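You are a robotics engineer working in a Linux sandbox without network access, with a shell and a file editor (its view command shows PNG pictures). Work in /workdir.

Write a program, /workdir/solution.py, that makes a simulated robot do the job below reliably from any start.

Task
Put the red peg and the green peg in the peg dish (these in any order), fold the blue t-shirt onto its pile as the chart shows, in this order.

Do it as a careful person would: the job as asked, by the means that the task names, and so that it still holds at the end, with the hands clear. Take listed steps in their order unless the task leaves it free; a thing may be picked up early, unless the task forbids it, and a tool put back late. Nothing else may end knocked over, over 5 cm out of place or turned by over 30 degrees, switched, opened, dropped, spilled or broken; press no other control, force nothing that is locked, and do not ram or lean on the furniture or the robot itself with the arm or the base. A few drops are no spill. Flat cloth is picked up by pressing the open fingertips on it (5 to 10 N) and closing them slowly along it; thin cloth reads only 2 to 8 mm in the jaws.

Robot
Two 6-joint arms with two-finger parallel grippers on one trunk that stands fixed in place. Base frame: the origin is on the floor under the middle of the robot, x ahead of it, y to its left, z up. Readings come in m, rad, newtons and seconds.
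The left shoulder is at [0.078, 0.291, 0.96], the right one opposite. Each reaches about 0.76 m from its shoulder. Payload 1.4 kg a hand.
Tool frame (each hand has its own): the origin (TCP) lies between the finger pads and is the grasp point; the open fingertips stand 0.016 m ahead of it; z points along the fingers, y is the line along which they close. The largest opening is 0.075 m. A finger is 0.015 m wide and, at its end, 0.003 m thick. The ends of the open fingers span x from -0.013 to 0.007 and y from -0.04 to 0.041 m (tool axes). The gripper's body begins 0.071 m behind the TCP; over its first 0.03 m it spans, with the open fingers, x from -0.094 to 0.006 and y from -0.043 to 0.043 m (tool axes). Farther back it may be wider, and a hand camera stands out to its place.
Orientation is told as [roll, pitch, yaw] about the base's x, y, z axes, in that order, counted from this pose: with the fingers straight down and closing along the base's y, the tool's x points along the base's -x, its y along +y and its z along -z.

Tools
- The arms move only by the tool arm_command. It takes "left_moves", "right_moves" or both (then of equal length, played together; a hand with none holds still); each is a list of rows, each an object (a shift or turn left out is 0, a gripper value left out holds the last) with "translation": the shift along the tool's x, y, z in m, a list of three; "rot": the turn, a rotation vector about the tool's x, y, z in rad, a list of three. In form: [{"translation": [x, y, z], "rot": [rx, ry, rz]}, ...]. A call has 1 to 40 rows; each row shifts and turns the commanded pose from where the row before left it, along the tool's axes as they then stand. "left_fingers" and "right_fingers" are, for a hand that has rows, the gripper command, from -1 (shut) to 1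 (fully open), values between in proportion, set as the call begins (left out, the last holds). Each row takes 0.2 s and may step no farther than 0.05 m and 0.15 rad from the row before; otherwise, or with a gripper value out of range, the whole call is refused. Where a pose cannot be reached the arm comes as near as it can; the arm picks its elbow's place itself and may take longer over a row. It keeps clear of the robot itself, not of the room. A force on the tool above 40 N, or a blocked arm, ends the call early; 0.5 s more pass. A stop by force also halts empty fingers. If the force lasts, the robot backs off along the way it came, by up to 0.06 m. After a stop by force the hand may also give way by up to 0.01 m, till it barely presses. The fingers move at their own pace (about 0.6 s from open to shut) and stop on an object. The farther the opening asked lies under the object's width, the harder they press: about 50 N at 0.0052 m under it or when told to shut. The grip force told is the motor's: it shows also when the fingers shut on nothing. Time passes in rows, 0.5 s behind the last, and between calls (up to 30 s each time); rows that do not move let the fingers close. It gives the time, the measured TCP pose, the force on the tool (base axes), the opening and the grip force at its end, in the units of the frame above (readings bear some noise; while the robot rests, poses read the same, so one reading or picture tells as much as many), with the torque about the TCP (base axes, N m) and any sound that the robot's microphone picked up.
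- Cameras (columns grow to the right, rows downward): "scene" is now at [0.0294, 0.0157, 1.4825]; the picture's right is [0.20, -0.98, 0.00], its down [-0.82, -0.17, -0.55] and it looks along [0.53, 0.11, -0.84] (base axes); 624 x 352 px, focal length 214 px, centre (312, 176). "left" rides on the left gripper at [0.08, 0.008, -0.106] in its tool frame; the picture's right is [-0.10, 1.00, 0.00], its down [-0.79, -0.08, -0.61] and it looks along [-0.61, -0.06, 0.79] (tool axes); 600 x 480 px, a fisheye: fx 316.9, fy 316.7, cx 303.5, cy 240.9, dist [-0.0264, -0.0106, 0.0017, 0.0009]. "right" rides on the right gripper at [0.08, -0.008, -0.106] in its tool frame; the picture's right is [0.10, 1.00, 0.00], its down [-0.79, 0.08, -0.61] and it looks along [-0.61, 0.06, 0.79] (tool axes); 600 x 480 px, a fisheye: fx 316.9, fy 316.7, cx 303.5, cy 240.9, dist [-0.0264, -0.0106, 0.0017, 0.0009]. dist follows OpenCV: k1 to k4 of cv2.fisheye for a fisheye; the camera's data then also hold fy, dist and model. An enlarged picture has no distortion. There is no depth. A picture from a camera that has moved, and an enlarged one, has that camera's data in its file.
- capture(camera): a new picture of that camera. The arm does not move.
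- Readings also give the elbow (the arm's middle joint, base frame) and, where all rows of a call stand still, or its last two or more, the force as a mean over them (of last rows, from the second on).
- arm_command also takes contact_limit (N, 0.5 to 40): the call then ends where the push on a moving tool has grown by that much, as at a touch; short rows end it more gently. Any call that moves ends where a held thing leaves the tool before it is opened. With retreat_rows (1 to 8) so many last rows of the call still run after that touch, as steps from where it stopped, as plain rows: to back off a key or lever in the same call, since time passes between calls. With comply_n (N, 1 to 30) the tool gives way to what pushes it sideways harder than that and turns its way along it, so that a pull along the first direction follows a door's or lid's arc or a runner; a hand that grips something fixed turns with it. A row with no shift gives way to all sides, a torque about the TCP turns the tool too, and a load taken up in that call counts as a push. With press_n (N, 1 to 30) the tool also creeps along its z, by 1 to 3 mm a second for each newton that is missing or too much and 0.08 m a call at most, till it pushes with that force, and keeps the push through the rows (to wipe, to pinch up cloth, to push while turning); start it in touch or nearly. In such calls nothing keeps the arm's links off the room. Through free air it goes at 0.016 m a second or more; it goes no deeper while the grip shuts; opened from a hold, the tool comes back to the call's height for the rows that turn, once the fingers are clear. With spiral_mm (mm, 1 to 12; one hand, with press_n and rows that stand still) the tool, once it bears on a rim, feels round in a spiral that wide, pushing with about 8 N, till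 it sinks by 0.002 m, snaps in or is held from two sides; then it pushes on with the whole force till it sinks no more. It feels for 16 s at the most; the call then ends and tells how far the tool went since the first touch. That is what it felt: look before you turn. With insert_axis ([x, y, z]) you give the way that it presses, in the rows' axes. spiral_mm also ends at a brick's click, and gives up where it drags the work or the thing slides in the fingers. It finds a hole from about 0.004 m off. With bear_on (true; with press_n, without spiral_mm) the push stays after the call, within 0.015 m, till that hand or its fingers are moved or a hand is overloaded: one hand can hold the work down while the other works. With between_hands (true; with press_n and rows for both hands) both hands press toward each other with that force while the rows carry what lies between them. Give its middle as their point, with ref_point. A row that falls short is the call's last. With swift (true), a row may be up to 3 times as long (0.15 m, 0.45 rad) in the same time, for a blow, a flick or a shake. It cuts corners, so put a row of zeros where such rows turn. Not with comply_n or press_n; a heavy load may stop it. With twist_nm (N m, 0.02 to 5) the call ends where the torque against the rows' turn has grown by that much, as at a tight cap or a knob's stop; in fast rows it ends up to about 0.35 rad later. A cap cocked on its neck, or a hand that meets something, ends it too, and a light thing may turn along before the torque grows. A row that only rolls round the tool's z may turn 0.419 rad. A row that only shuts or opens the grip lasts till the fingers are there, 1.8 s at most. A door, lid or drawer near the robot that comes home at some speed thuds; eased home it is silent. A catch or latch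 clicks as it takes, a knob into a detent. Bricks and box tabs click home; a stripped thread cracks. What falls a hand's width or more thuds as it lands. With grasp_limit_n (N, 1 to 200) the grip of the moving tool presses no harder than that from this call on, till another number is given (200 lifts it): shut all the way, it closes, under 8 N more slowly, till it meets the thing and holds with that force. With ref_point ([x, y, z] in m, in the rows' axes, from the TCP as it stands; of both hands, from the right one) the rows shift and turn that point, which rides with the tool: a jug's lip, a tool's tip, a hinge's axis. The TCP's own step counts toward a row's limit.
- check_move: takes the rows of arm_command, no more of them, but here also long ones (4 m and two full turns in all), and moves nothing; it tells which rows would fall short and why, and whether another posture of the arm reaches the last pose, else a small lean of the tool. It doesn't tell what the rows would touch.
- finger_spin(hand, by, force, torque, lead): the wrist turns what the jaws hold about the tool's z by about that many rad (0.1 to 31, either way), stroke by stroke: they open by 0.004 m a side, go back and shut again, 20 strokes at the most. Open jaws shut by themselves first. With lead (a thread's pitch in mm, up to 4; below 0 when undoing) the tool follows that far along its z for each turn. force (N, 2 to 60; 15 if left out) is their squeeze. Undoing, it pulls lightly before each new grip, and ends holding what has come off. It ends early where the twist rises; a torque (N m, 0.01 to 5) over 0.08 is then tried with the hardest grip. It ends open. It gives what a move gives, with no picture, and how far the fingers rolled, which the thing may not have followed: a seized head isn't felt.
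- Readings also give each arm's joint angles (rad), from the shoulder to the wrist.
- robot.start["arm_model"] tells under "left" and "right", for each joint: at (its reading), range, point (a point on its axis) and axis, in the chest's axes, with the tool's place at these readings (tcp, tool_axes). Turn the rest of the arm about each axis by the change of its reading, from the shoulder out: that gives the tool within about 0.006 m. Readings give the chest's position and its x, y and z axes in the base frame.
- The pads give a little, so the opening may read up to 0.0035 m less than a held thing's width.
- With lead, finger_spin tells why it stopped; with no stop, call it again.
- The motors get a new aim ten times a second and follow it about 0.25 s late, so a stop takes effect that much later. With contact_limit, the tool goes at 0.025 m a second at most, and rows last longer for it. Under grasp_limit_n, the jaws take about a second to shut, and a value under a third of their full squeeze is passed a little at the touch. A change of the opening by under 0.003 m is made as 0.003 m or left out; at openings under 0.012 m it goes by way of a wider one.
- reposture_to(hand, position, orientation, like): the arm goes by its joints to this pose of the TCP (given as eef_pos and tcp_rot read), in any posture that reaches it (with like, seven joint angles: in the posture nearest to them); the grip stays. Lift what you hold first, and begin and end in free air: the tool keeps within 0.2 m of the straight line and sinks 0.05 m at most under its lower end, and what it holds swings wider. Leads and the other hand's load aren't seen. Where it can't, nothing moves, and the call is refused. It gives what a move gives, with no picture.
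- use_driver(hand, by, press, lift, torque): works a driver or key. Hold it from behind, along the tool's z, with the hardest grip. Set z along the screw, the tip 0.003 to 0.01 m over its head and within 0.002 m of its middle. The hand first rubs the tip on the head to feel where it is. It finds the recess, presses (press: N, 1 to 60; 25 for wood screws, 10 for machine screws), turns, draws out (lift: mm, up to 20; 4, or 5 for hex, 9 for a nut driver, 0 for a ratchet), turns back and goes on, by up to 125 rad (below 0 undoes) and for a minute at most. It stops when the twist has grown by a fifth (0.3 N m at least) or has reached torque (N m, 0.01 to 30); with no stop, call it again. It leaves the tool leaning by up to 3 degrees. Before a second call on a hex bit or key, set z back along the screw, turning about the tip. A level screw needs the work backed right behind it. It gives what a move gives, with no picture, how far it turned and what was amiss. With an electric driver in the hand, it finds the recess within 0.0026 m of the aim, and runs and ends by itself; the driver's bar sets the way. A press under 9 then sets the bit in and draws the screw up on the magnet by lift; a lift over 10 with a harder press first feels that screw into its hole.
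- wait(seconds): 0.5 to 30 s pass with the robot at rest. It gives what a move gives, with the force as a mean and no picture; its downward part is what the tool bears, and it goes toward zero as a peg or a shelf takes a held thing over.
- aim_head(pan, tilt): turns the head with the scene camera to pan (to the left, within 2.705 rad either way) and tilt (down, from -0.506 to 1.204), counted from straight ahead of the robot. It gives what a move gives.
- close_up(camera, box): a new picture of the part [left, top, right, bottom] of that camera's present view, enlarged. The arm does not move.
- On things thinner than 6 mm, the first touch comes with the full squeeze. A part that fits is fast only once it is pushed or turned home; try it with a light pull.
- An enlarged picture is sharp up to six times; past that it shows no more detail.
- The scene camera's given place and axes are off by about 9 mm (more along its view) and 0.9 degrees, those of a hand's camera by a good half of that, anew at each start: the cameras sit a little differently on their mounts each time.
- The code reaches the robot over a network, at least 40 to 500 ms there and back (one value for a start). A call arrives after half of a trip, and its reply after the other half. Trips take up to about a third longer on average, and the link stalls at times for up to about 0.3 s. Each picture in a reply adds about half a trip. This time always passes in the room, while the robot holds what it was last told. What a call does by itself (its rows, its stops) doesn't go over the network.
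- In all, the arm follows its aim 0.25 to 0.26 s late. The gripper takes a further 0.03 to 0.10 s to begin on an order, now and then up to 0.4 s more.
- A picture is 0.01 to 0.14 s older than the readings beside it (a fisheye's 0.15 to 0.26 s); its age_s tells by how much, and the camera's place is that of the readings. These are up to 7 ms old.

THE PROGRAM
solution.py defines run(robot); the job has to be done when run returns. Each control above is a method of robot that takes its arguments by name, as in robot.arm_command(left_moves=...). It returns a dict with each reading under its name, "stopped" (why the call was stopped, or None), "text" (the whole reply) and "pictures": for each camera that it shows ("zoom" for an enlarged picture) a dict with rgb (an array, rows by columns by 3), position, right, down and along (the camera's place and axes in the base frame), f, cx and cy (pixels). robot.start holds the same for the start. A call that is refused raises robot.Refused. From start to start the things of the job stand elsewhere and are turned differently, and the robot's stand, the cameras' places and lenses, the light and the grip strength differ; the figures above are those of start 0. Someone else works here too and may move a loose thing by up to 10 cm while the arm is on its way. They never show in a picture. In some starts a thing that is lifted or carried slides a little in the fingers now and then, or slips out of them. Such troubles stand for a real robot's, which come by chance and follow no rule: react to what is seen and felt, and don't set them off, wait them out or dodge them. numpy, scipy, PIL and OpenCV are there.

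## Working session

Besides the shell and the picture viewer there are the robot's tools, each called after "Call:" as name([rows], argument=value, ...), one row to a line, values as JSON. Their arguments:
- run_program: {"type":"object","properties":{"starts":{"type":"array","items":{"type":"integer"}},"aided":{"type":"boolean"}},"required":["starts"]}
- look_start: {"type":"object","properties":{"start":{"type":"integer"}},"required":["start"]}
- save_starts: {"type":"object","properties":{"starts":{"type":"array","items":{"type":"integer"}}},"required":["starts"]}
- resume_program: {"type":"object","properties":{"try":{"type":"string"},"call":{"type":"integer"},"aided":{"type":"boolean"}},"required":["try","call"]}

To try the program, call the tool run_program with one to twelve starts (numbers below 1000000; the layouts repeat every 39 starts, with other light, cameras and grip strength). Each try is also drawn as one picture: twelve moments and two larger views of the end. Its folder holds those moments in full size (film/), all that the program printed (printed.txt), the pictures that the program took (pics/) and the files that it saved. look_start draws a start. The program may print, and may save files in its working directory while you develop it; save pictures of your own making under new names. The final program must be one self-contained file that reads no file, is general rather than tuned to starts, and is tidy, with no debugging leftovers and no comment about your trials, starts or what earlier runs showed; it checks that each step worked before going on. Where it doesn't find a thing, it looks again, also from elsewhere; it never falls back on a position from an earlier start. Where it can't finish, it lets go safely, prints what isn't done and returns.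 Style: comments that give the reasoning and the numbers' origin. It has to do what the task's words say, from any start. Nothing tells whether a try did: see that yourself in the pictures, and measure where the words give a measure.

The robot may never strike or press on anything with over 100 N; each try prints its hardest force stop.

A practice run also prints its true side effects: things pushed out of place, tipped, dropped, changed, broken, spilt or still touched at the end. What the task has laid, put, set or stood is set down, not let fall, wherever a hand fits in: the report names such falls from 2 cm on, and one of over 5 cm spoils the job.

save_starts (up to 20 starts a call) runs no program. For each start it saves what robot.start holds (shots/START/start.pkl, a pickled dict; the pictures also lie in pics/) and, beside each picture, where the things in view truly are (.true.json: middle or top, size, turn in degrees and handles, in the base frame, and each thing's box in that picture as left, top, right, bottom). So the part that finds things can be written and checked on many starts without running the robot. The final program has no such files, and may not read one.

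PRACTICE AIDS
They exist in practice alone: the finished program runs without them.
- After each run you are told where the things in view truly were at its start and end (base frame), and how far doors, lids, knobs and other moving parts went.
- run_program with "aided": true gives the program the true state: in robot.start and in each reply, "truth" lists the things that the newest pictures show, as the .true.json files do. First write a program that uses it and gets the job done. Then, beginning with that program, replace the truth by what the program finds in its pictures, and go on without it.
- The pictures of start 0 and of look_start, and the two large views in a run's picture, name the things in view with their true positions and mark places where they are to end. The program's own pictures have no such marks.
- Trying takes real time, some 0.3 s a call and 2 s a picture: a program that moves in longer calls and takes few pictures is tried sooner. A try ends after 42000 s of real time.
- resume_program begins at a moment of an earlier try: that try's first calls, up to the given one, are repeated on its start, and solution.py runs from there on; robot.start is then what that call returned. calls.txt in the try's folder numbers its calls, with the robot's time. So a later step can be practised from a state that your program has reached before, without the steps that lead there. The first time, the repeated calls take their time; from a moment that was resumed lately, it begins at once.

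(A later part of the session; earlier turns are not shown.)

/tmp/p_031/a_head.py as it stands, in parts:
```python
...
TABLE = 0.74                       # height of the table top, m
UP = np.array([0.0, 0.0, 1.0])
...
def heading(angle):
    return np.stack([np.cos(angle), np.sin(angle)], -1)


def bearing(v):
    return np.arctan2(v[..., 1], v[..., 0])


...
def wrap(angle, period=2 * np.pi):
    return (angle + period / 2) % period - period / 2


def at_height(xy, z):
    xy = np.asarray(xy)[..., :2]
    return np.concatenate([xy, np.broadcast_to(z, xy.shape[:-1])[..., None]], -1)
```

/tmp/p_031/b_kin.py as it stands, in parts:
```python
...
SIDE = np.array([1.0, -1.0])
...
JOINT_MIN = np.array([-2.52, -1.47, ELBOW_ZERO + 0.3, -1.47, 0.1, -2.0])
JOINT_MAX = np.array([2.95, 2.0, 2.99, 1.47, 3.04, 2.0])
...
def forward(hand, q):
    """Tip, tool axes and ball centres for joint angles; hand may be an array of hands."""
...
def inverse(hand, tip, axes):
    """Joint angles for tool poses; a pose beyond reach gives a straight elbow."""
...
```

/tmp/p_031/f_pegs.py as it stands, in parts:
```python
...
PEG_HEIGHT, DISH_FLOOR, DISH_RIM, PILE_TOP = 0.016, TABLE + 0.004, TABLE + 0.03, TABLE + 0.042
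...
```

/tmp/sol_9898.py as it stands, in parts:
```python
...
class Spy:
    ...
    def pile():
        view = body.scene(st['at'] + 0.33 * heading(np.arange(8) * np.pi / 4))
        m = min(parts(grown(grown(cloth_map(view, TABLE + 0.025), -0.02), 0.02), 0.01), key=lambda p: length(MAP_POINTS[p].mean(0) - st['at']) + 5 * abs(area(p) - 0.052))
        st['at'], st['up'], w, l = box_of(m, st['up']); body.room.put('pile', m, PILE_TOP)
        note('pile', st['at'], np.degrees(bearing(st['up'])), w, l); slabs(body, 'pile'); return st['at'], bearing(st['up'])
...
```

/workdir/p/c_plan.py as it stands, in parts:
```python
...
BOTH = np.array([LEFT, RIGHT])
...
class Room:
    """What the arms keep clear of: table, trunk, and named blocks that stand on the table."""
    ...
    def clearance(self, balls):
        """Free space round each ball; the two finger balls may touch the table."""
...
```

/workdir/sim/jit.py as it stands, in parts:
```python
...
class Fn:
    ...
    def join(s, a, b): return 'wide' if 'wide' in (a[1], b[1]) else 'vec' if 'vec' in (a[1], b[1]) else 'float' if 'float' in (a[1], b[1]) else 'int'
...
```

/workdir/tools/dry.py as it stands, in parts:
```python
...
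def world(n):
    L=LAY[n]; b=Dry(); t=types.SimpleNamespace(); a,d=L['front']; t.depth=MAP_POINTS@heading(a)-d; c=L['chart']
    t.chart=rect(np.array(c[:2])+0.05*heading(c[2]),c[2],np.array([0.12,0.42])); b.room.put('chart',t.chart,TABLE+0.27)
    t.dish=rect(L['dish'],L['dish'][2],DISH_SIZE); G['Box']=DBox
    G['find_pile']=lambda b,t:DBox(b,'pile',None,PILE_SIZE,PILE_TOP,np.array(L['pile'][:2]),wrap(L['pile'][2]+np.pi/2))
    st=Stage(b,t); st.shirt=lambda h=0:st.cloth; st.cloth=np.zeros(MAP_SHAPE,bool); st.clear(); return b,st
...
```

View /workdir/view/a.png

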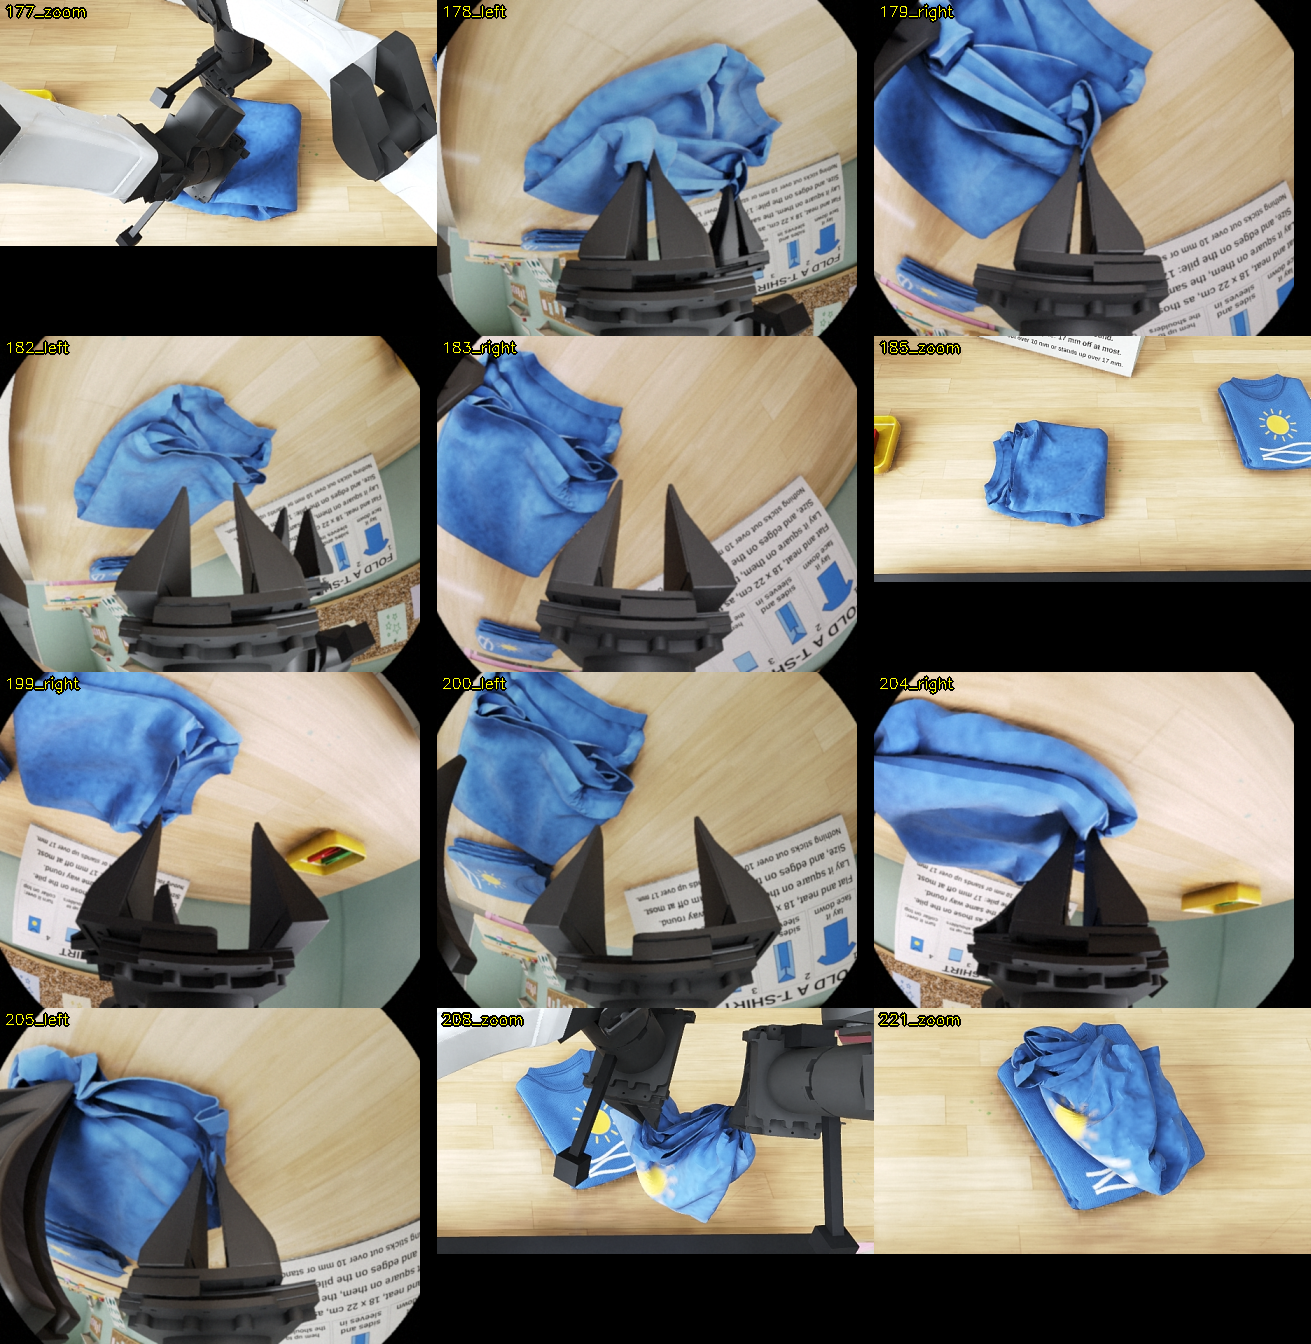

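```bash
cd /workdir && cat tools/dry.py | head -80; cat build.sh; cat /tmp/fl3.py | head -50
```

```text
# kinematics only: the folding steps on ideal cloth maps
import sys,pickle,types; sys.path.insert(0,'/workdir/tools'); import prog, numpy as np
G={}; prog.use(G,'y'); globals().update({k:v for k,v in G.items() if not k.startswith('__')})
LOG=[]
def note(*a): LOG.append(a)
for k in ('look','tell','peek','slabs'): G[k]=lambda *a,**k:None
G['note']=note; G['seen_shift']=lambda *a:np.zeros(2)
LAY=pickle.load(open('/workdir/sim/layouts.pkl','rb'))
class Dry(Body):
    def __init__(s):
        s.room=Room(); s.aim=PARK.copy(); s.offsets=([np.zeros(2)],[np.zeros(2)]); s.pinched=[DOWN,DOWN]; s.w=[0.075,0.075]; s.paths=[]
    def pose(s,h): return forward(h,s.aim[h])[:2]
    def joints(s): return s.aim.copy()
    def opening(s,h): return s.w[h] or 0.004
    def force(s,h): return np.array([0,0,6.0])
    def play(s,path,hands,speed=0,opening=None,**o):
        s.paths.append(np.array(path)); 
        for h in hands: s.aim[h]=path[-1][h]
        return True
    def fingers(s,hands,opening,**o):
        for h in hands: s.w[h]=opening
    def press(s,targets,force,opening=None):
        s.lead({h:p+np.outer([0.025,0.012,0],UP) for h,p in targets.items()})
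    def hand_view(s,h): return None
    def scene(s,r=None): return None
def rect(m,a,size): return polygon(placed(CORNERS*size,np.array(m[:2],float),a))
class DBox(Box):
    def locate(s):
        s.map=s.cover=rect(s.middle,s.angle,s.size); s.body.room.put(s.name,s.map,s.top)
    def drag(s,cost):
        s.middle,s.angle=s.best_pose(cost); note('drag',s.middle,np.degrees(s.angle),float(cost(s.middle,s.angle))); s.locate()
    def push(s,cost,free): s.drag(cost)
def world(n):
    L=LAY[n]; b=Dry(); t=types.SimpleNamespace(); a,d=L['front']; t.depth=MAP_POINTS@heading(a)-d; c=L['chart']
    t.chart=rect(np.array(c[:2])+0.05*heading(c[2]),c[2],np.array([0.12,0.42])); b.room.put('chart',t.chart,TABLE+0.27)
    t.dish=rect(L['dish'],L['dish'][2],DISH_SIZE); G['Box']=DBox
    G['find_pile']=lambda b,t:DBox(b,'pile',None,PILE_SIZE,PILE_TOP,np.array(L['pile'][:2]),wrap(L['pile'][2]+np.pi/2))
    st=Stage(b,t); st.shirt=lambda h=0:st.cloth; st.cloth=np.zeros(MAP_SHAPE,bool); st.clear(); return b,st
def shape(st,hem_hand,skew,pts,shift=0.0):
    out=heading(bearing(st.out)+skew); up=-SIDE[hem_hand]*across(out); o=st.at(shift+0.015,min(0.03,np.sqrt(0.56**2-(st.middle[0]-0.135)**2)-0.48)*SIDE[hem_hand])-0.197*up
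    o=o+st.out*np.clip(sample(distance_to(st.table.chart),o+0.245*out+0.3*up)-0.05,-0.027,0)
    return polygon([o+a*out+b*up for a,b in pts])
HALF=[tuple(p) for p in PATTERN]+[(0,0.40),(-0.052,0.423),(-0.099,0.40),(-0.099,0)]
STRIP=[(0.08,0),(0.08,0.40),(0.052,0.423),(0,0.40),(-0.052,0.423),(-0.099,0.40),(-0.099,0)]
PACK=[(0.085,0.205),(0.085,0.42),(-0.1,0.42),(-0.1,0.205)]
def step(b,f):
    LOG.clear(); b.aim=PARK.copy()
    b.refusal=''
    try: f(); r=''
    except Trouble as e: r=str(e)
    fl=[a[1] for a in LOG if 'fault' in a[0]]
    gp=[a[1] for a in LOG if a[0]=='pair gap']; hv=[(round(a[4]),round(a[6],2)) for a in LOG if a[0]=='hover']
    mg=min((arm_gaps(*np.moveaxis(forward(BOTH,p)[2],1,0)).min() for p in b.paths),default=0); b.last=list(b.paths); b.paths.clear()
    return ' '.join(f'{1000*x:.0f}' if x>0.009 else '.' for x in fl)+' gap '+' '.join(f'{1000*x:.0f}' for x in gp)+f' min {1000*mg:.0f} '+str(hv[-2:])+r
def run(n,hem,skew,which='tfhp'):
    skew=skew*SIDE[hem]
    b,st=world(n); G['hanging']=lambda *a:(0.3,0.3,True); out=[]
    lie=Lie(shape(st,hem,skew,HALF),st)
    if 't' in which: out.append(step(b,lambda:turn_over(b,st,lie)))
    st.cloth=lie.cloth
    if 'f' in which: out.append(step(b,lambda:fold_far_side(b,st)))
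    st.cloth=shape(st,hem,skew,STRIP)
    if 'h' in which: out.append(step(b,lambda:fold_hem_up(b,st,lie)))
    st.cloth=shape(st,hem,skew,PACK)
    if 'r' in which: out.append(step(b,lambda:turn_round(b,st,lie.up))); out.append(str([a[1:] for a in LOG if a[0]=='drag hand']))
    st.cloth=rect(st.middle+0.005*st.out+0.015*st.along,bearing(st.out),np.array([0.215,0.19]))
    if 'p' in which: out.append(step(b,lambda:put_on_pile(b,st))); out.append(str([a[1:] for a in LOG if a[0]=='drag']))
    return f'{n} x {st.middle[0]:.2f} y {st.middle[1]:.2f} a {bearing(st.out):.1f} hem {hem} skew {skew}: '+' | '.join(out)
if __name__=='__main__':
    from multiprocessing import Pool
    jobs=[(int(n),h,s,sys.argv[1]) for n in sys.argv[3:] for h in (0,1) for s in eval(sys.argv[2])]
    for r in Pool(2).starmap(run,jobs): print(r)
#!/bin/bash
# development build: parts + dev aids + experiment
cd /workdir; cat p/[a-y]_*.py tools/dev.py ${1:-e.py} > solution.py
import sys; sys.path.insert(0,'/workdir/tools'); from dry import *
np.set_printoptions(precision=2,suppress=True,linewidth=200)
b,st=world(int(sys.argv[1])); st.cloth=rect(st.middle+0.005*st.out+0.015*st.along,bearing(st.out),np.array([0.215,0.19]))
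pc=G['plan_carry']; W=[]
def spy(room,start,tracks,turns=None,twist=0.012):
    r=pc(room,start,tracks,turns,twist); W.append((tracks,turns,r[0])); return r
G['plan_carry']=spy
print(step(b,lambda:put_on_pile(b,st)))
for tracks,turns,path in W:
    if turns is None: continue
    for h in BOTH:
        tip,ax,balls=forward(h,path[1:,h]); err=Rotation.from_matrix(np.swapaxes(turns[h],1,2)@ax).as_rotvec()
        print('hand',h); print(np.c_[path[1:,h],err,1000*length(tip-tracks[h]),tip][3::4])
```

```bash
cd /workdir && cat > /tmp/w1.py <<'EOF'
import sys; sys.path.insert(0,'/workdir/tools'); from dry import *
np.set_printoptions(precision=2,suppress=True,linewidth=200)
def side_axes(hand,down,beta,lam,cam,roll):
    # fingers point inward, beta toward `down`, lam from the vertical; roll about the fingers in the sense of the flip
    s=SIDE[hand]; f=at_height(heading(down-s*(np.pi/2-beta)),0.0)
    z=np.sin(lam)*f-np.cos(lam)*UP; x=cam*s*np.cross(UP,f)      # cam=+1: toward down
    A=np.stack([x,np.cross(z,x),z],-1)
    return Rotation.from_rotvec(-s*roll*z).as_matrix()@A
room=Room()
def rep(hand,tip,A):
    q=inverse(hand,tip,A); spare=np.minimum(q-JOINT_MIN,JOINT_MAX-q); fr=room.clearance(forward(hand,q)[2])[2:].min()
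    return spare.min(),fr,q
if __name__=='__main__':
  for cam in (1,-1):
    print('cam',cam,'START')
    for x,yc in ((0.33,0.08),(0.36,0.08),(0.33,0.0)):
      for hand in BOTH:
        tip=np.array([x,yc+SIDE[hand]*0.08,TABLE+0.02])
        print(x,yc,hand)
        for lam in (0.8,1.0):
          print('  lam',lam,' | '.join(' '.join((lambda r:'ok' if r[0]>0 and r[1]>0.008 else ('j%d'%np.argmin(np.minimum(r[2]-JOINT_MIN,JOINT_MAX-r[2])) if r[0]<=0 else 'cl'))(rep(hand,tip,side_axes(hand,0,b,lam,cam,ro))) for ro in (-0.2,0,0.2,0.4)) for b in (0,0.25,0.5,0.75)))
    print('END')
    for x,yc in ((0.45,-0.15),(0.49,-0.17),(0.45,-0.05)):
      for hand in BOTH:
        tip=np.array([x,yc+SIDE[hand]*0.07,PILE_TOP+0.015])
        print(x,yc,hand)
        for lam in (0.8,1.0,1.2):
          print('  lam',lam,' | '.join(' '.join((lambda r:'ok' if r[0]>0 and r[1]>0.008 else ('j%d'%np.argmin(np.minimum(r[2]-JOINT_MIN,JOINT_MAX-r[2])) if r[0]<=0 else 'cl'))(rep(hand,tip,side_axes(hand,0,b,lam,cam,ro))) for ro in (2.0,2.4,2.8,3.14)) for b in (0.25,0,-0.25,-0.5)))
EOF
python /tmp/w1.py
```

```text
cam 1 START
0.33 0.08 0
  lam 0.8 j5 j5 j5 j5 | j5 j5 j5 j5 | j5 j5 cl ok | j5 j2 cl cl
  lam 1.0 j5 j5 j5 j5 | j5 j5 j5 j5 | j5 j5 j2 cl | j3 j3 j3 j3
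0.33 0.08 1
  lam 0.8 j5 j5 j5 ok | j5 ok ok ok | cl cl cl ok | cl cl cl cl
  lam 1.0 j5 j5 j5 ok | j5 cl cl cl | cl cl cl cl | cl cl cl cl
0.36 0.08 0
  lam 0.8 j5 j5 j5 j5 | j5 j5 j5 j5 | j5 j5 j5 ok | j5 cl cl ok
  lam 1.0 j5 j5 j5 j5 | j5 j5 j5 j5 | j5 j5 cl cl | j3 j3 j3 j3
0.36 0.08 1
  lam 0.8 j5 j5 j5 ok | j5 j5 ok ok | ok ok ok ok | cl cl ok ok
  lam 1.0 j5 j5 j5 ok | j5 ok ok ok | cl cl cl cl | cl cl cl cl
0.33 0.0 0
  lam 0.8 j5 j5 j5 j5 | j5 j5 j5 ok | j5 cl cl cl | cl cl cl cl
  lam 1.0 j5 j5 j5 j5 | j5 j5 cl cl | j3 j3 cl cl | j3 j3 j3 cl
0.33 0.0 1
  lam 0.8 j5 j5 j5 j5 | j5 j5 j5 ok | j5 cl cl cl | cl cl cl cl
  lam 1.0 j5 j5 j5 j5 | j5 j5 cl cl | j3 j3 cl cl | j3 j3 j3 cl
END
0.45 -0.15 0
  lam 0.8 ok ok ok ok | ok ok ok ok | ok ok ok ok | j2 j2 j2 j2
  lam 1.0 ok ok ok ok | ok ok ok ok | ok ok ok ok | j2 j2 j2 j2
  lam 1.2 ok ok ok ok | ok ok ok ok | ok ok ok ok | j2 j2 j2 j2
0.45 -0.15 1
  lam 0.8 ok ok ok ok | ok ok ok ok | ok ok ok ok | j3 j3 j3 j3
  lam 1.0 ok ok ok ok | ok ok ok ok | ok ok j3 j3 | j3 j3 j3 j3
  lam 1.2 ok ok ok ok | ok ok ok ok | j3 j3 j3 j3 | j3 j3 j3 j3
0.49 -0.17 0
  lam 0.8 ok ok ok ok | ok ok ok ok | j2 j2 j2 j2 | j2 j2 j2 j2
  lam 1.0 ok ok ok ok | ok ok ok ok | ok j2 j2 j2 | j2 j2 j2 j2
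  lam 1.2 ok ok ok ok | ok ok ok ok | ok ok j2 j2 | j2 j2 j2 j2
0.49 -0.17 1
  lam 0.8 ok ok ok ok | ok ok ok ok | ok j3 j3 j3 | j3 j3 j3 j3
  lam 1.0 ok ok ok ok | ok ok ok ok | j3 j3 j3 j3 | j3 j3 j3 j3
  lam 1.2 ok ok ok ok | ok j3 j3 j3 | j3 j3 j3 j3 | j3 j3 j3 j3
0.45 -0.05 0
  lam 0.8 ok ok ok ok | ok ok ok ok | ok ok ok ok | ok ok j2 j2
  lam 1.0 ok ok ok ok | ok ok ok ok | ok ok ok ok | ok j2 j2 j2
  lam 1.2 ok ok ok ok | ok ok ok ok | ok ok ok ok | j3 j3 j3 j2
0.45 -0.05 1
  lam 0.8 ok ok ok ok | ok ok ok ok | ok ok ok ok | ok ok ok j3
  lam 1.0 ok ok ok ok | ok ok ok ok | ok ok ok ok | j3 j3 j3 j3
  lam 1.2 ok ok ok ok | ok ok ok ok | ok ok ok ok | j3 j3 j3 j3
cam -1 START
0.33 0.08 0
  lam 0.8 ok ok ok ok | ok ok ok ok | ok ok ok ok | ok ok ok ok
  lam 1.0 ok ok ok cl | ok ok ok cl | ok ok ok cl | cl cl cl cl
0.33 0.08 1
  lam 0.8 ok ok ok ok | ok ok ok ok | ok ok ok ok | ok ok ok ok
  lam 1.0 ok ok ok cl | ok ok ok cl | ok ok ok cl | cl cl cl cl
0.36 0.08 0
  lam 0.8 ok ok ok ok | ok ok ok ok | ok ok ok ok | ok ok ok ok
  lam 1.0 ok ok ok cl | ok ok ok cl | ok ok ok cl | ok ok ok cl
0.36 0.08 1
  lam 0.8 ok ok ok ok | ok ok ok ok | ok ok ok ok | ok ok ok ok
  lam 1.0 ok ok ok cl | ok ok ok cl | ok ok ok cl | ok ok ok cl
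0.33 0.0 0
  lam 0.8 ok ok ok ok | ok ok ok ok | ok ok ok ok | ok ok ok cl
  lam 1.0 ok ok ok cl | ok ok ok cl | ok ok ok cl | cl cl cl j3
0.33 0.0 1
  lam 0.8 ok ok ok ok | ok ok ok ok | ok ok ok ok | ok ok ok cl
  lam 1.0 ok ok ok cl | ok ok ok cl | ok ok ok cl | cl cl cl j3
END
0.45 -0.15 0
  lam 0.8 j5 j5 j5 j5 | j5 j5 j5 j5 | j5 j5 j5 j5 | ok j5 j5 j5
  lam 1.0 j5 j5 j5 ok | j5 j5 j5 j5 | j5 j5 j5 j5 | ok j5 j5 j5
  lam 1.2 j5 j5 j5 ok | j5 j5 j5 j5 | j5 j5 j5 j5 | cl j5 j5 j5
0.45 -0.15 1
  lam 0.8 j5 j5 j5 j5 | ok j5 j5 j5 | ok ok j5 j5 | ok ok ok j5
  lam 1.0 ok j5 j5 j5 | ok ok j5 j5 | ok ok j5 j5 | j3 j3 j3 j5
  lam 1.2 cl j5 j5 j5 | cl cl j5 j5 | j3 j3 j3 j5 | j3 j3 j3 j3
0.49 -0.17 0
  lam 0.8 j5 j5 j5 j5 | j5 j5 j5 j5 | j5 j5 j5 j5 | j2 j5 j5 j5
  lam 1.0 j5 j5 j5 ok | j5 j5 j5 j5 | j5 j5 j5 j5 | j2 j5 j5 j5
  lam 1.2 j5 j5 j5 ok | j5 j5 j5 j5 | j5 j5 j5 j5 | j2 j2 j5 j5
0.49 -0.17 1
  lam 0.8 j5 j5 j5 j5 | ok j5 j5 j5 | ok ok j5 j5 | j3 j3 j3 j5
  lam 1.0 ok j5 j5 j5 | ok ok j5 j5 | j3 j3 j5 j5 | j3 j3 j3 j3
  lam 1.2 cl j5 j5 j5 | cl cl j5 j5 | j3 j3 j3 j3 | j3 j3 j3 j3
0.45 -0.05 0
  lam 0.8 j5 j5 j5 j5 | j5 j5 j5 j5 | j5 j5 j5 j5 | ok j5 j5 j5
  lam 1.0 j5 j5 j5 j5 | j5 j5 j5 j5 | ok j5 j5 j5 | ok ok j5 j5
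  lam 1.2 j5 j5 j5 j5 | j5 j5 j5 j5 | cl j5 j5 j5 | j3 cl j5 j5
0.45 -0.05 1
  lam 0.8 j5 j5 j5 j5 | j5 j5 j5 j5 | ok j5 j5 j5 | ok ok j5 j5
  lam 1.0 j5 j5 j5 j5 | j5 j5 j5 j5 | ok ok j5 j5 | j3 ok j5 j5
  lam 1.2 j5 j5 j5 j5 | cl j5 j5 j5 | cl cl j5 j5 | j3 j3 j3 j3
```

```bash
cd /workdir && cat > /tmp/w2.py <<'EOF'
import sys; sys.path.insert(0,'/tmp'); from w1 import *
def code(r): return 'ok' if r[0]>0 and r[1]>0.008 else ('j%d'%np.argmin(np.minimum(r[2]-JOINT_MIN,JOINT_MAX-r[2])) if r[0]<=0 else 'cl')
for x,yc in ((0.34,0),(0.37,0),(0.40,0),(0.43,0),(0.46,0),(0.40,-0.03)):
    tip=np.array([x,yc+0.08,TABLE+0.02]); print(x,yc)
    for lam in (0.8,0.9,1.0,1.1):
        print('  lam',lam,' | '.join(' '.join(code(rep(0,tip,side_axes(0,0,b,lam,1,ro))) for ro in (0,0.1,0.2,0.3,0.4)) for b in (0.2,0.35,0.5,0.65)))
for n in range(39):
    b,st=world(n); L=LAY[n]; print(n,st.middle,round(bearing(st.out),2),'front',np.array(L['front']),'chart',np.array(L['chart']),'pile',np.array(L['pile'][:2]),round(np.degrees(wrap(L['pile'][2]+np.pi/2))),'->',st.pile.middle)
EOF
python /tmp/w2.py
```

```text
0.34 0
  lam 0.8 j5 j5 j5 ok ok | j5 ok ok ok ok | cl cl cl ok ok | cl cl cl cl cl
  lam 0.9 j5 j5 j5 ok ok | j5 cl cl cl cl | cl cl cl cl cl | cl cl cl cl cl
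  lam 1.0 j5 j5 j5 ok ok | j5 cl cl cl cl | cl cl cl cl cl | j3 j3 j3 cl cl
  lam 1.1 j5 j5 j5 cl cl | j3 j3 j3 cl cl | j3 j3 j3 j3 j3 | j3 j3 j3 j3 j3
0.37 0
  lam 0.8 j5 j5 j5 j5 ok | j5 j5 ok ok ok | ok ok ok ok ok | ok ok ok ok ok
  lam 0.9 j5 j5 j5 j5 ok | j5 j5 ok ok ok | cl cl ok ok ok | cl cl cl cl cl
  lam 1.0 j5 j5 j5 j5 ok | j5 ok ok ok ok | cl cl cl cl cl | cl cl cl cl cl
  lam 1.1 j5 j5 j5 ok ok | j5 cl cl ok ok | j3 j3 j3 j3 cl | j3 j3 j3 j3 j3
0.4 0
  lam 0.8 j5 j5 j5 j5 ok | j5 j5 ok ok ok | j5 ok ok ok ok | ok ok ok ok ok
  lam 0.9 j5 j5 j5 j5 ok | j5 j5 ok ok ok | ok ok ok ok ok | ok ok ok ok ok
  lam 1.0 j5 j5 j5 j5 ok | j5 j5 ok ok ok | ok ok ok ok ok | cl cl ok ok ok
  lam 1.1 j5 j5 j5 ok ok | j5 ok ok ok ok | ok ok ok ok ok | j3 j3 cl cl cl
0.43 0
  lam 0.8 j5 j5 j5 j5 j5 | j5 j5 j5 ok ok | j5 ok ok ok ok | ok ok ok ok ok
  lam 0.9 j5 j5 j5 j5 j5 | j5 j5 ok ok ok | j5 ok ok ok ok | ok ok ok ok ok
  lam 1.0 j5 j5 j5 j5 ok | j5 j5 ok ok ok | ok ok ok ok ok | ok ok ok ok ok
  lam 1.1 j5 j5 j5 j5 ok | j5 j5 ok ok ok | ok ok ok ok ok | ok ok ok ok ok
0.46 0
  lam 0.8 j5 j5 j5 j5 j5 | j5 j5 j5 ok ok | j5 ok ok ok ok | ok ok ok ok ok
  lam 0.9 j5 j5 j5 j5 j5 | j5 j5 j5 ok ok | j5 ok ok ok ok | ok ok ok ok ok
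  lam 1.0 j5 j5 j5 j5 j5 | j5 j5 ok ok ok | j5 ok ok ok ok | ok ok ok ok ok
  lam 1.1 j5 j5 j5 j5 ok | j5 j5 ok ok ok | ok ok ok ok ok | ok ok ok ok ok
0.4 -0.03
  lam 0.8 j5 j5 j5 ok ok | j5 j5 ok ok ok | ok ok ok ok ok | ok ok ok ok ok
  lam 0.9 j5 j5 j5 ok ok | j5 ok ok ok ok | ok ok ok ok ok | ok ok ok ok ok
  lam 1.0 j5 j5 j5 ok ok | j5 ok ok ok ok | ok ok ok ok ok | ok ok ok ok ok
  lam 1.1 j5 j5 ok ok ok | ok ok ok ok ok | ok ok ok ok ok | cl cl cl cl cl
0 [0.47 0.  ] -0.0 front [0.01 0.38] chart [ 0.85 -0.16  0.36] pile [ 0.6  -0.37] 2 -> [ 0.6  -0.37]
1 [0.44 0.  ] -0.0 front [0.01 0.34] chart [0.85 0.13 0.13] pile [ 0.52 -0.21] -4 -> [ 0.52 -0.38]
2 [0.38 0.  ] -0.0 front [0.   0.24] chart [ 0.77 -0.07  0.23] pile [ 0.46 -0.34] 4 -> [ 0.46 -0.39]
3 [0.38 0.06] -0.0 front [0.   0.19] chart [ 0.62 -0.15 -0.26] pile [ 0.37 -0.47] -3 -> [ 0.37 -0.47]
4 [0.39 0.  ] -0.0 front [0.01 0.28] chart [0.79 0.05 0.27] pile [ 0.54 -0.37] -11 -> [ 0.54 -0.37]
5 [0.38 0.  ] -0.0 front [-0.01  0.22] chart [ 0.75 -0.02  0.16] pile [ 0.47 -0.34] 19 -> [ 0.47 -0.41]
6 [0.4 0. ] -0.0 front [0.  0.3] chart [ 0.81  0.05 -0.24] pile [ 0.64 -0.37] 12 -> [ 0.64 -0.37]
7 [0.44 0.  ] -0.0 front [-0.01  0.33] chart [ 0.87 -0.08  0.08] pile [ 0.56 -0.38] -6 -> [ 0.56 -0.38]
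8 [0.38 0.02] -0.0 front [-0.01  0.18] chart [ 0.68  0.12 -0.32] pile [ 0.42 -0.22] 13 -> [ 0.42 -0.38]
9 [0.38 0.02] -0.0 front [0.   0.21] chart [ 0.67  0.24 -0.11] pile [ 0.46 -0.29] -27 -> [ 0.46 -0.4 ]
10 [0.38 0.  ] -0.0 front [-0.01  0.26] chart [ 0.76  0.18 -0.03] pile [ 0.56 -0.24] 24 -> [ 0.56 -0.41]
11 [0.38 0.  ] -0.0 front [0.03 0.21] chart [ 0.76  0.2  -0.06] pile [ 0.41 -0.15] 17 -> [ 0.41 -0.4 ]
12 [0.38 0.  ] -0.0 front [0.  0.1] chart [0.64 0.2  0.04] pile [ 0.41 -0.12] 7 -> [ 0.41 -0.39]
13 [0.38 0.  ] -0.0 front [0.   0.23] chart [ 0.73 -0.03  0.33] pile [ 0.43 -0.19] 1 -> [ 0.43 -0.38]
14 [0.38 0.  ] -0.0 front [0.02 0.2 ] chart [0.7  0.15 0.09] pile [ 0.36 -0.25] -12 -> [ 0.36 -0.4 ]
15 [0.38 0.  ] -0.0 front [-0.02  0.25] chart [ 0.74 -0.08 -0.22] pile [ 0.46 -0.39] 2 -> [ 0.46 -0.39]
16 [0.38 0.05] -0.0 front [0.01 0.22] chart [ 0.7  -0.3   0.35] pile [ 0.45 -0.55] 0 -> [ 0.45 -0.55]
17 [0.38 0.  ] -0.0 front [-0.01  0.23] chart [ 0.77 -0.04 -0.14] pile [ 0.56 -0.49] -15 -> [ 0.56 -0.49]
18 [0.38 0.02] -0.0 front [0.  0.1] chart [0.66 0.04 0.18] pile [ 0.42 -0.14] 17 -> [ 0.42 -0.39]
19 [0.38 0.  ] -0.0 front [-0.01  0.24] chart [ 0.76 -0.01 -0.29] pile [ 0.47 -0.41] -30 -> [ 0.47 -0.41]
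20 [0.38 0.  ] -0.0 front [0.   0.24] chart [ 0.74  0.   -0.26] pile [ 0.52 -0.41] -1 -> [ 0.52 -0.41]
21 [0.38 0.  ] -0.0 front [0.  0.1] chart [0.75 0.11 0.16] pile [ 0.46 -0.1 ] -2 -> [ 0.46 -0.38]
22 [ 0.38 -0.16] -0.0 front [-0.78  0.15] chart [ 0.55 -0.42 -0.46] pile [ 0.11 -0.41] -51 -> [ 0.32 -0.6 ]
23 [ 0.45 -0.25] 0.5 front [-0.78  0.24] chart [ 0.62 -0.41 -0.55] pile [ 0.24 -0.45] -29 -> [ 0.4  -0.77]
24 [0.4 0. ] -0.0 front [0.01 0.29] chart [0.85 0.23 0.17] pile [ 0.56 -0.23] -18 -> [ 0.56 -0.4 ]
25 [ 0.38 -0.01] -0.0 front [0.  0.2] chart [ 0.69  0.09 -0.31] pile [ 0.48 -0.33] 7 -> [ 0.48 -0.4 ]
26 [0.38 0.  ] -0.0 front [0.   0.27] chart [ 0.77  0.2  -0.1 ] pile [ 0.46 -0.25] 13 -> [ 0.46 -0.4 ]
27 [0.38 0.  ] -0.0 front [0.   0.24] chart [ 0.73 -0.05  0.27] pile [ 0.51 -0.27] -21 -> [ 0.51 -0.41]
28 [0.4 0. ] -0.0 front [0.   0.29] chart [0.81 0.05 0.23] pile [ 0.65 -0.37] 9 -> [ 0.65 -0.37]
29 [ 0.45 -0.36] 0.5 front [-0.78  0.34] chart [ 0.62 -0.64 -0.97] pile [ 0.17 -0.65] -50 -> [ 0.33 -0.89]
30 [ 0.39 -0.01] -0.0 front [-0.02  0.28] chart [ 0.75 -0.14  0.17] pile [ 0.53 -0.4 ] 0 -> [ 0.53 -0.4 ]
31 [0.4 0. ] -0.0 front [0.   0.29] chart [ 0.76  0.06 -0.15] pile [ 0.51 -0.25] -22 -> [ 0.51 -0.41]
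32 [0.38 0.02] -0.0 front [0.  0.1] chart [ 0.63 -0.01 -0.13] pile [ 0.43 -0.35] 2 -> [ 0.43 -0.35]
33 [ 0.4  -0.25] 0.1 front [-0.79  0.22] chart [ 0.49 -0.46 -0.81] pile [ 0.15 -0.51] -53 -> [ 0.33 -0.69]
34 [0.39 0.  ] -0.0 front [-0.02  0.28] chart [ 0.8   0.19 -0.05] pile [ 0.57 -0.1 ] -14 -> [ 0.57 -0.4 ]
35 [0.39 0.  ] -0.0 front [-0.01  0.28] chart [0.81 0.12 0.29] pile [ 0.56 -0.34] 31 -> [ 0.56 -0.42]
36 [0.38 0.  ] -0.0 front [-0.01  0.22] chart [ 0.75 -0.29  0.16] pile [ 0.39 -0.52] -25 -> [ 0.39 -0.52]
37 [0.38 0.03] -0.0 front [0.   0.19] chart [ 0.66  0.01 -0.25] pile [ 0.41 -0.38] -12 -> [ 0.41 -0.38]
38 [0.38 0.  ] -0.0 front [0.   0.19] chart [ 0.69 -0.21  0.11] pile [ 0.45 -0.42] 2 -> [ 0.45 -0.42]
```

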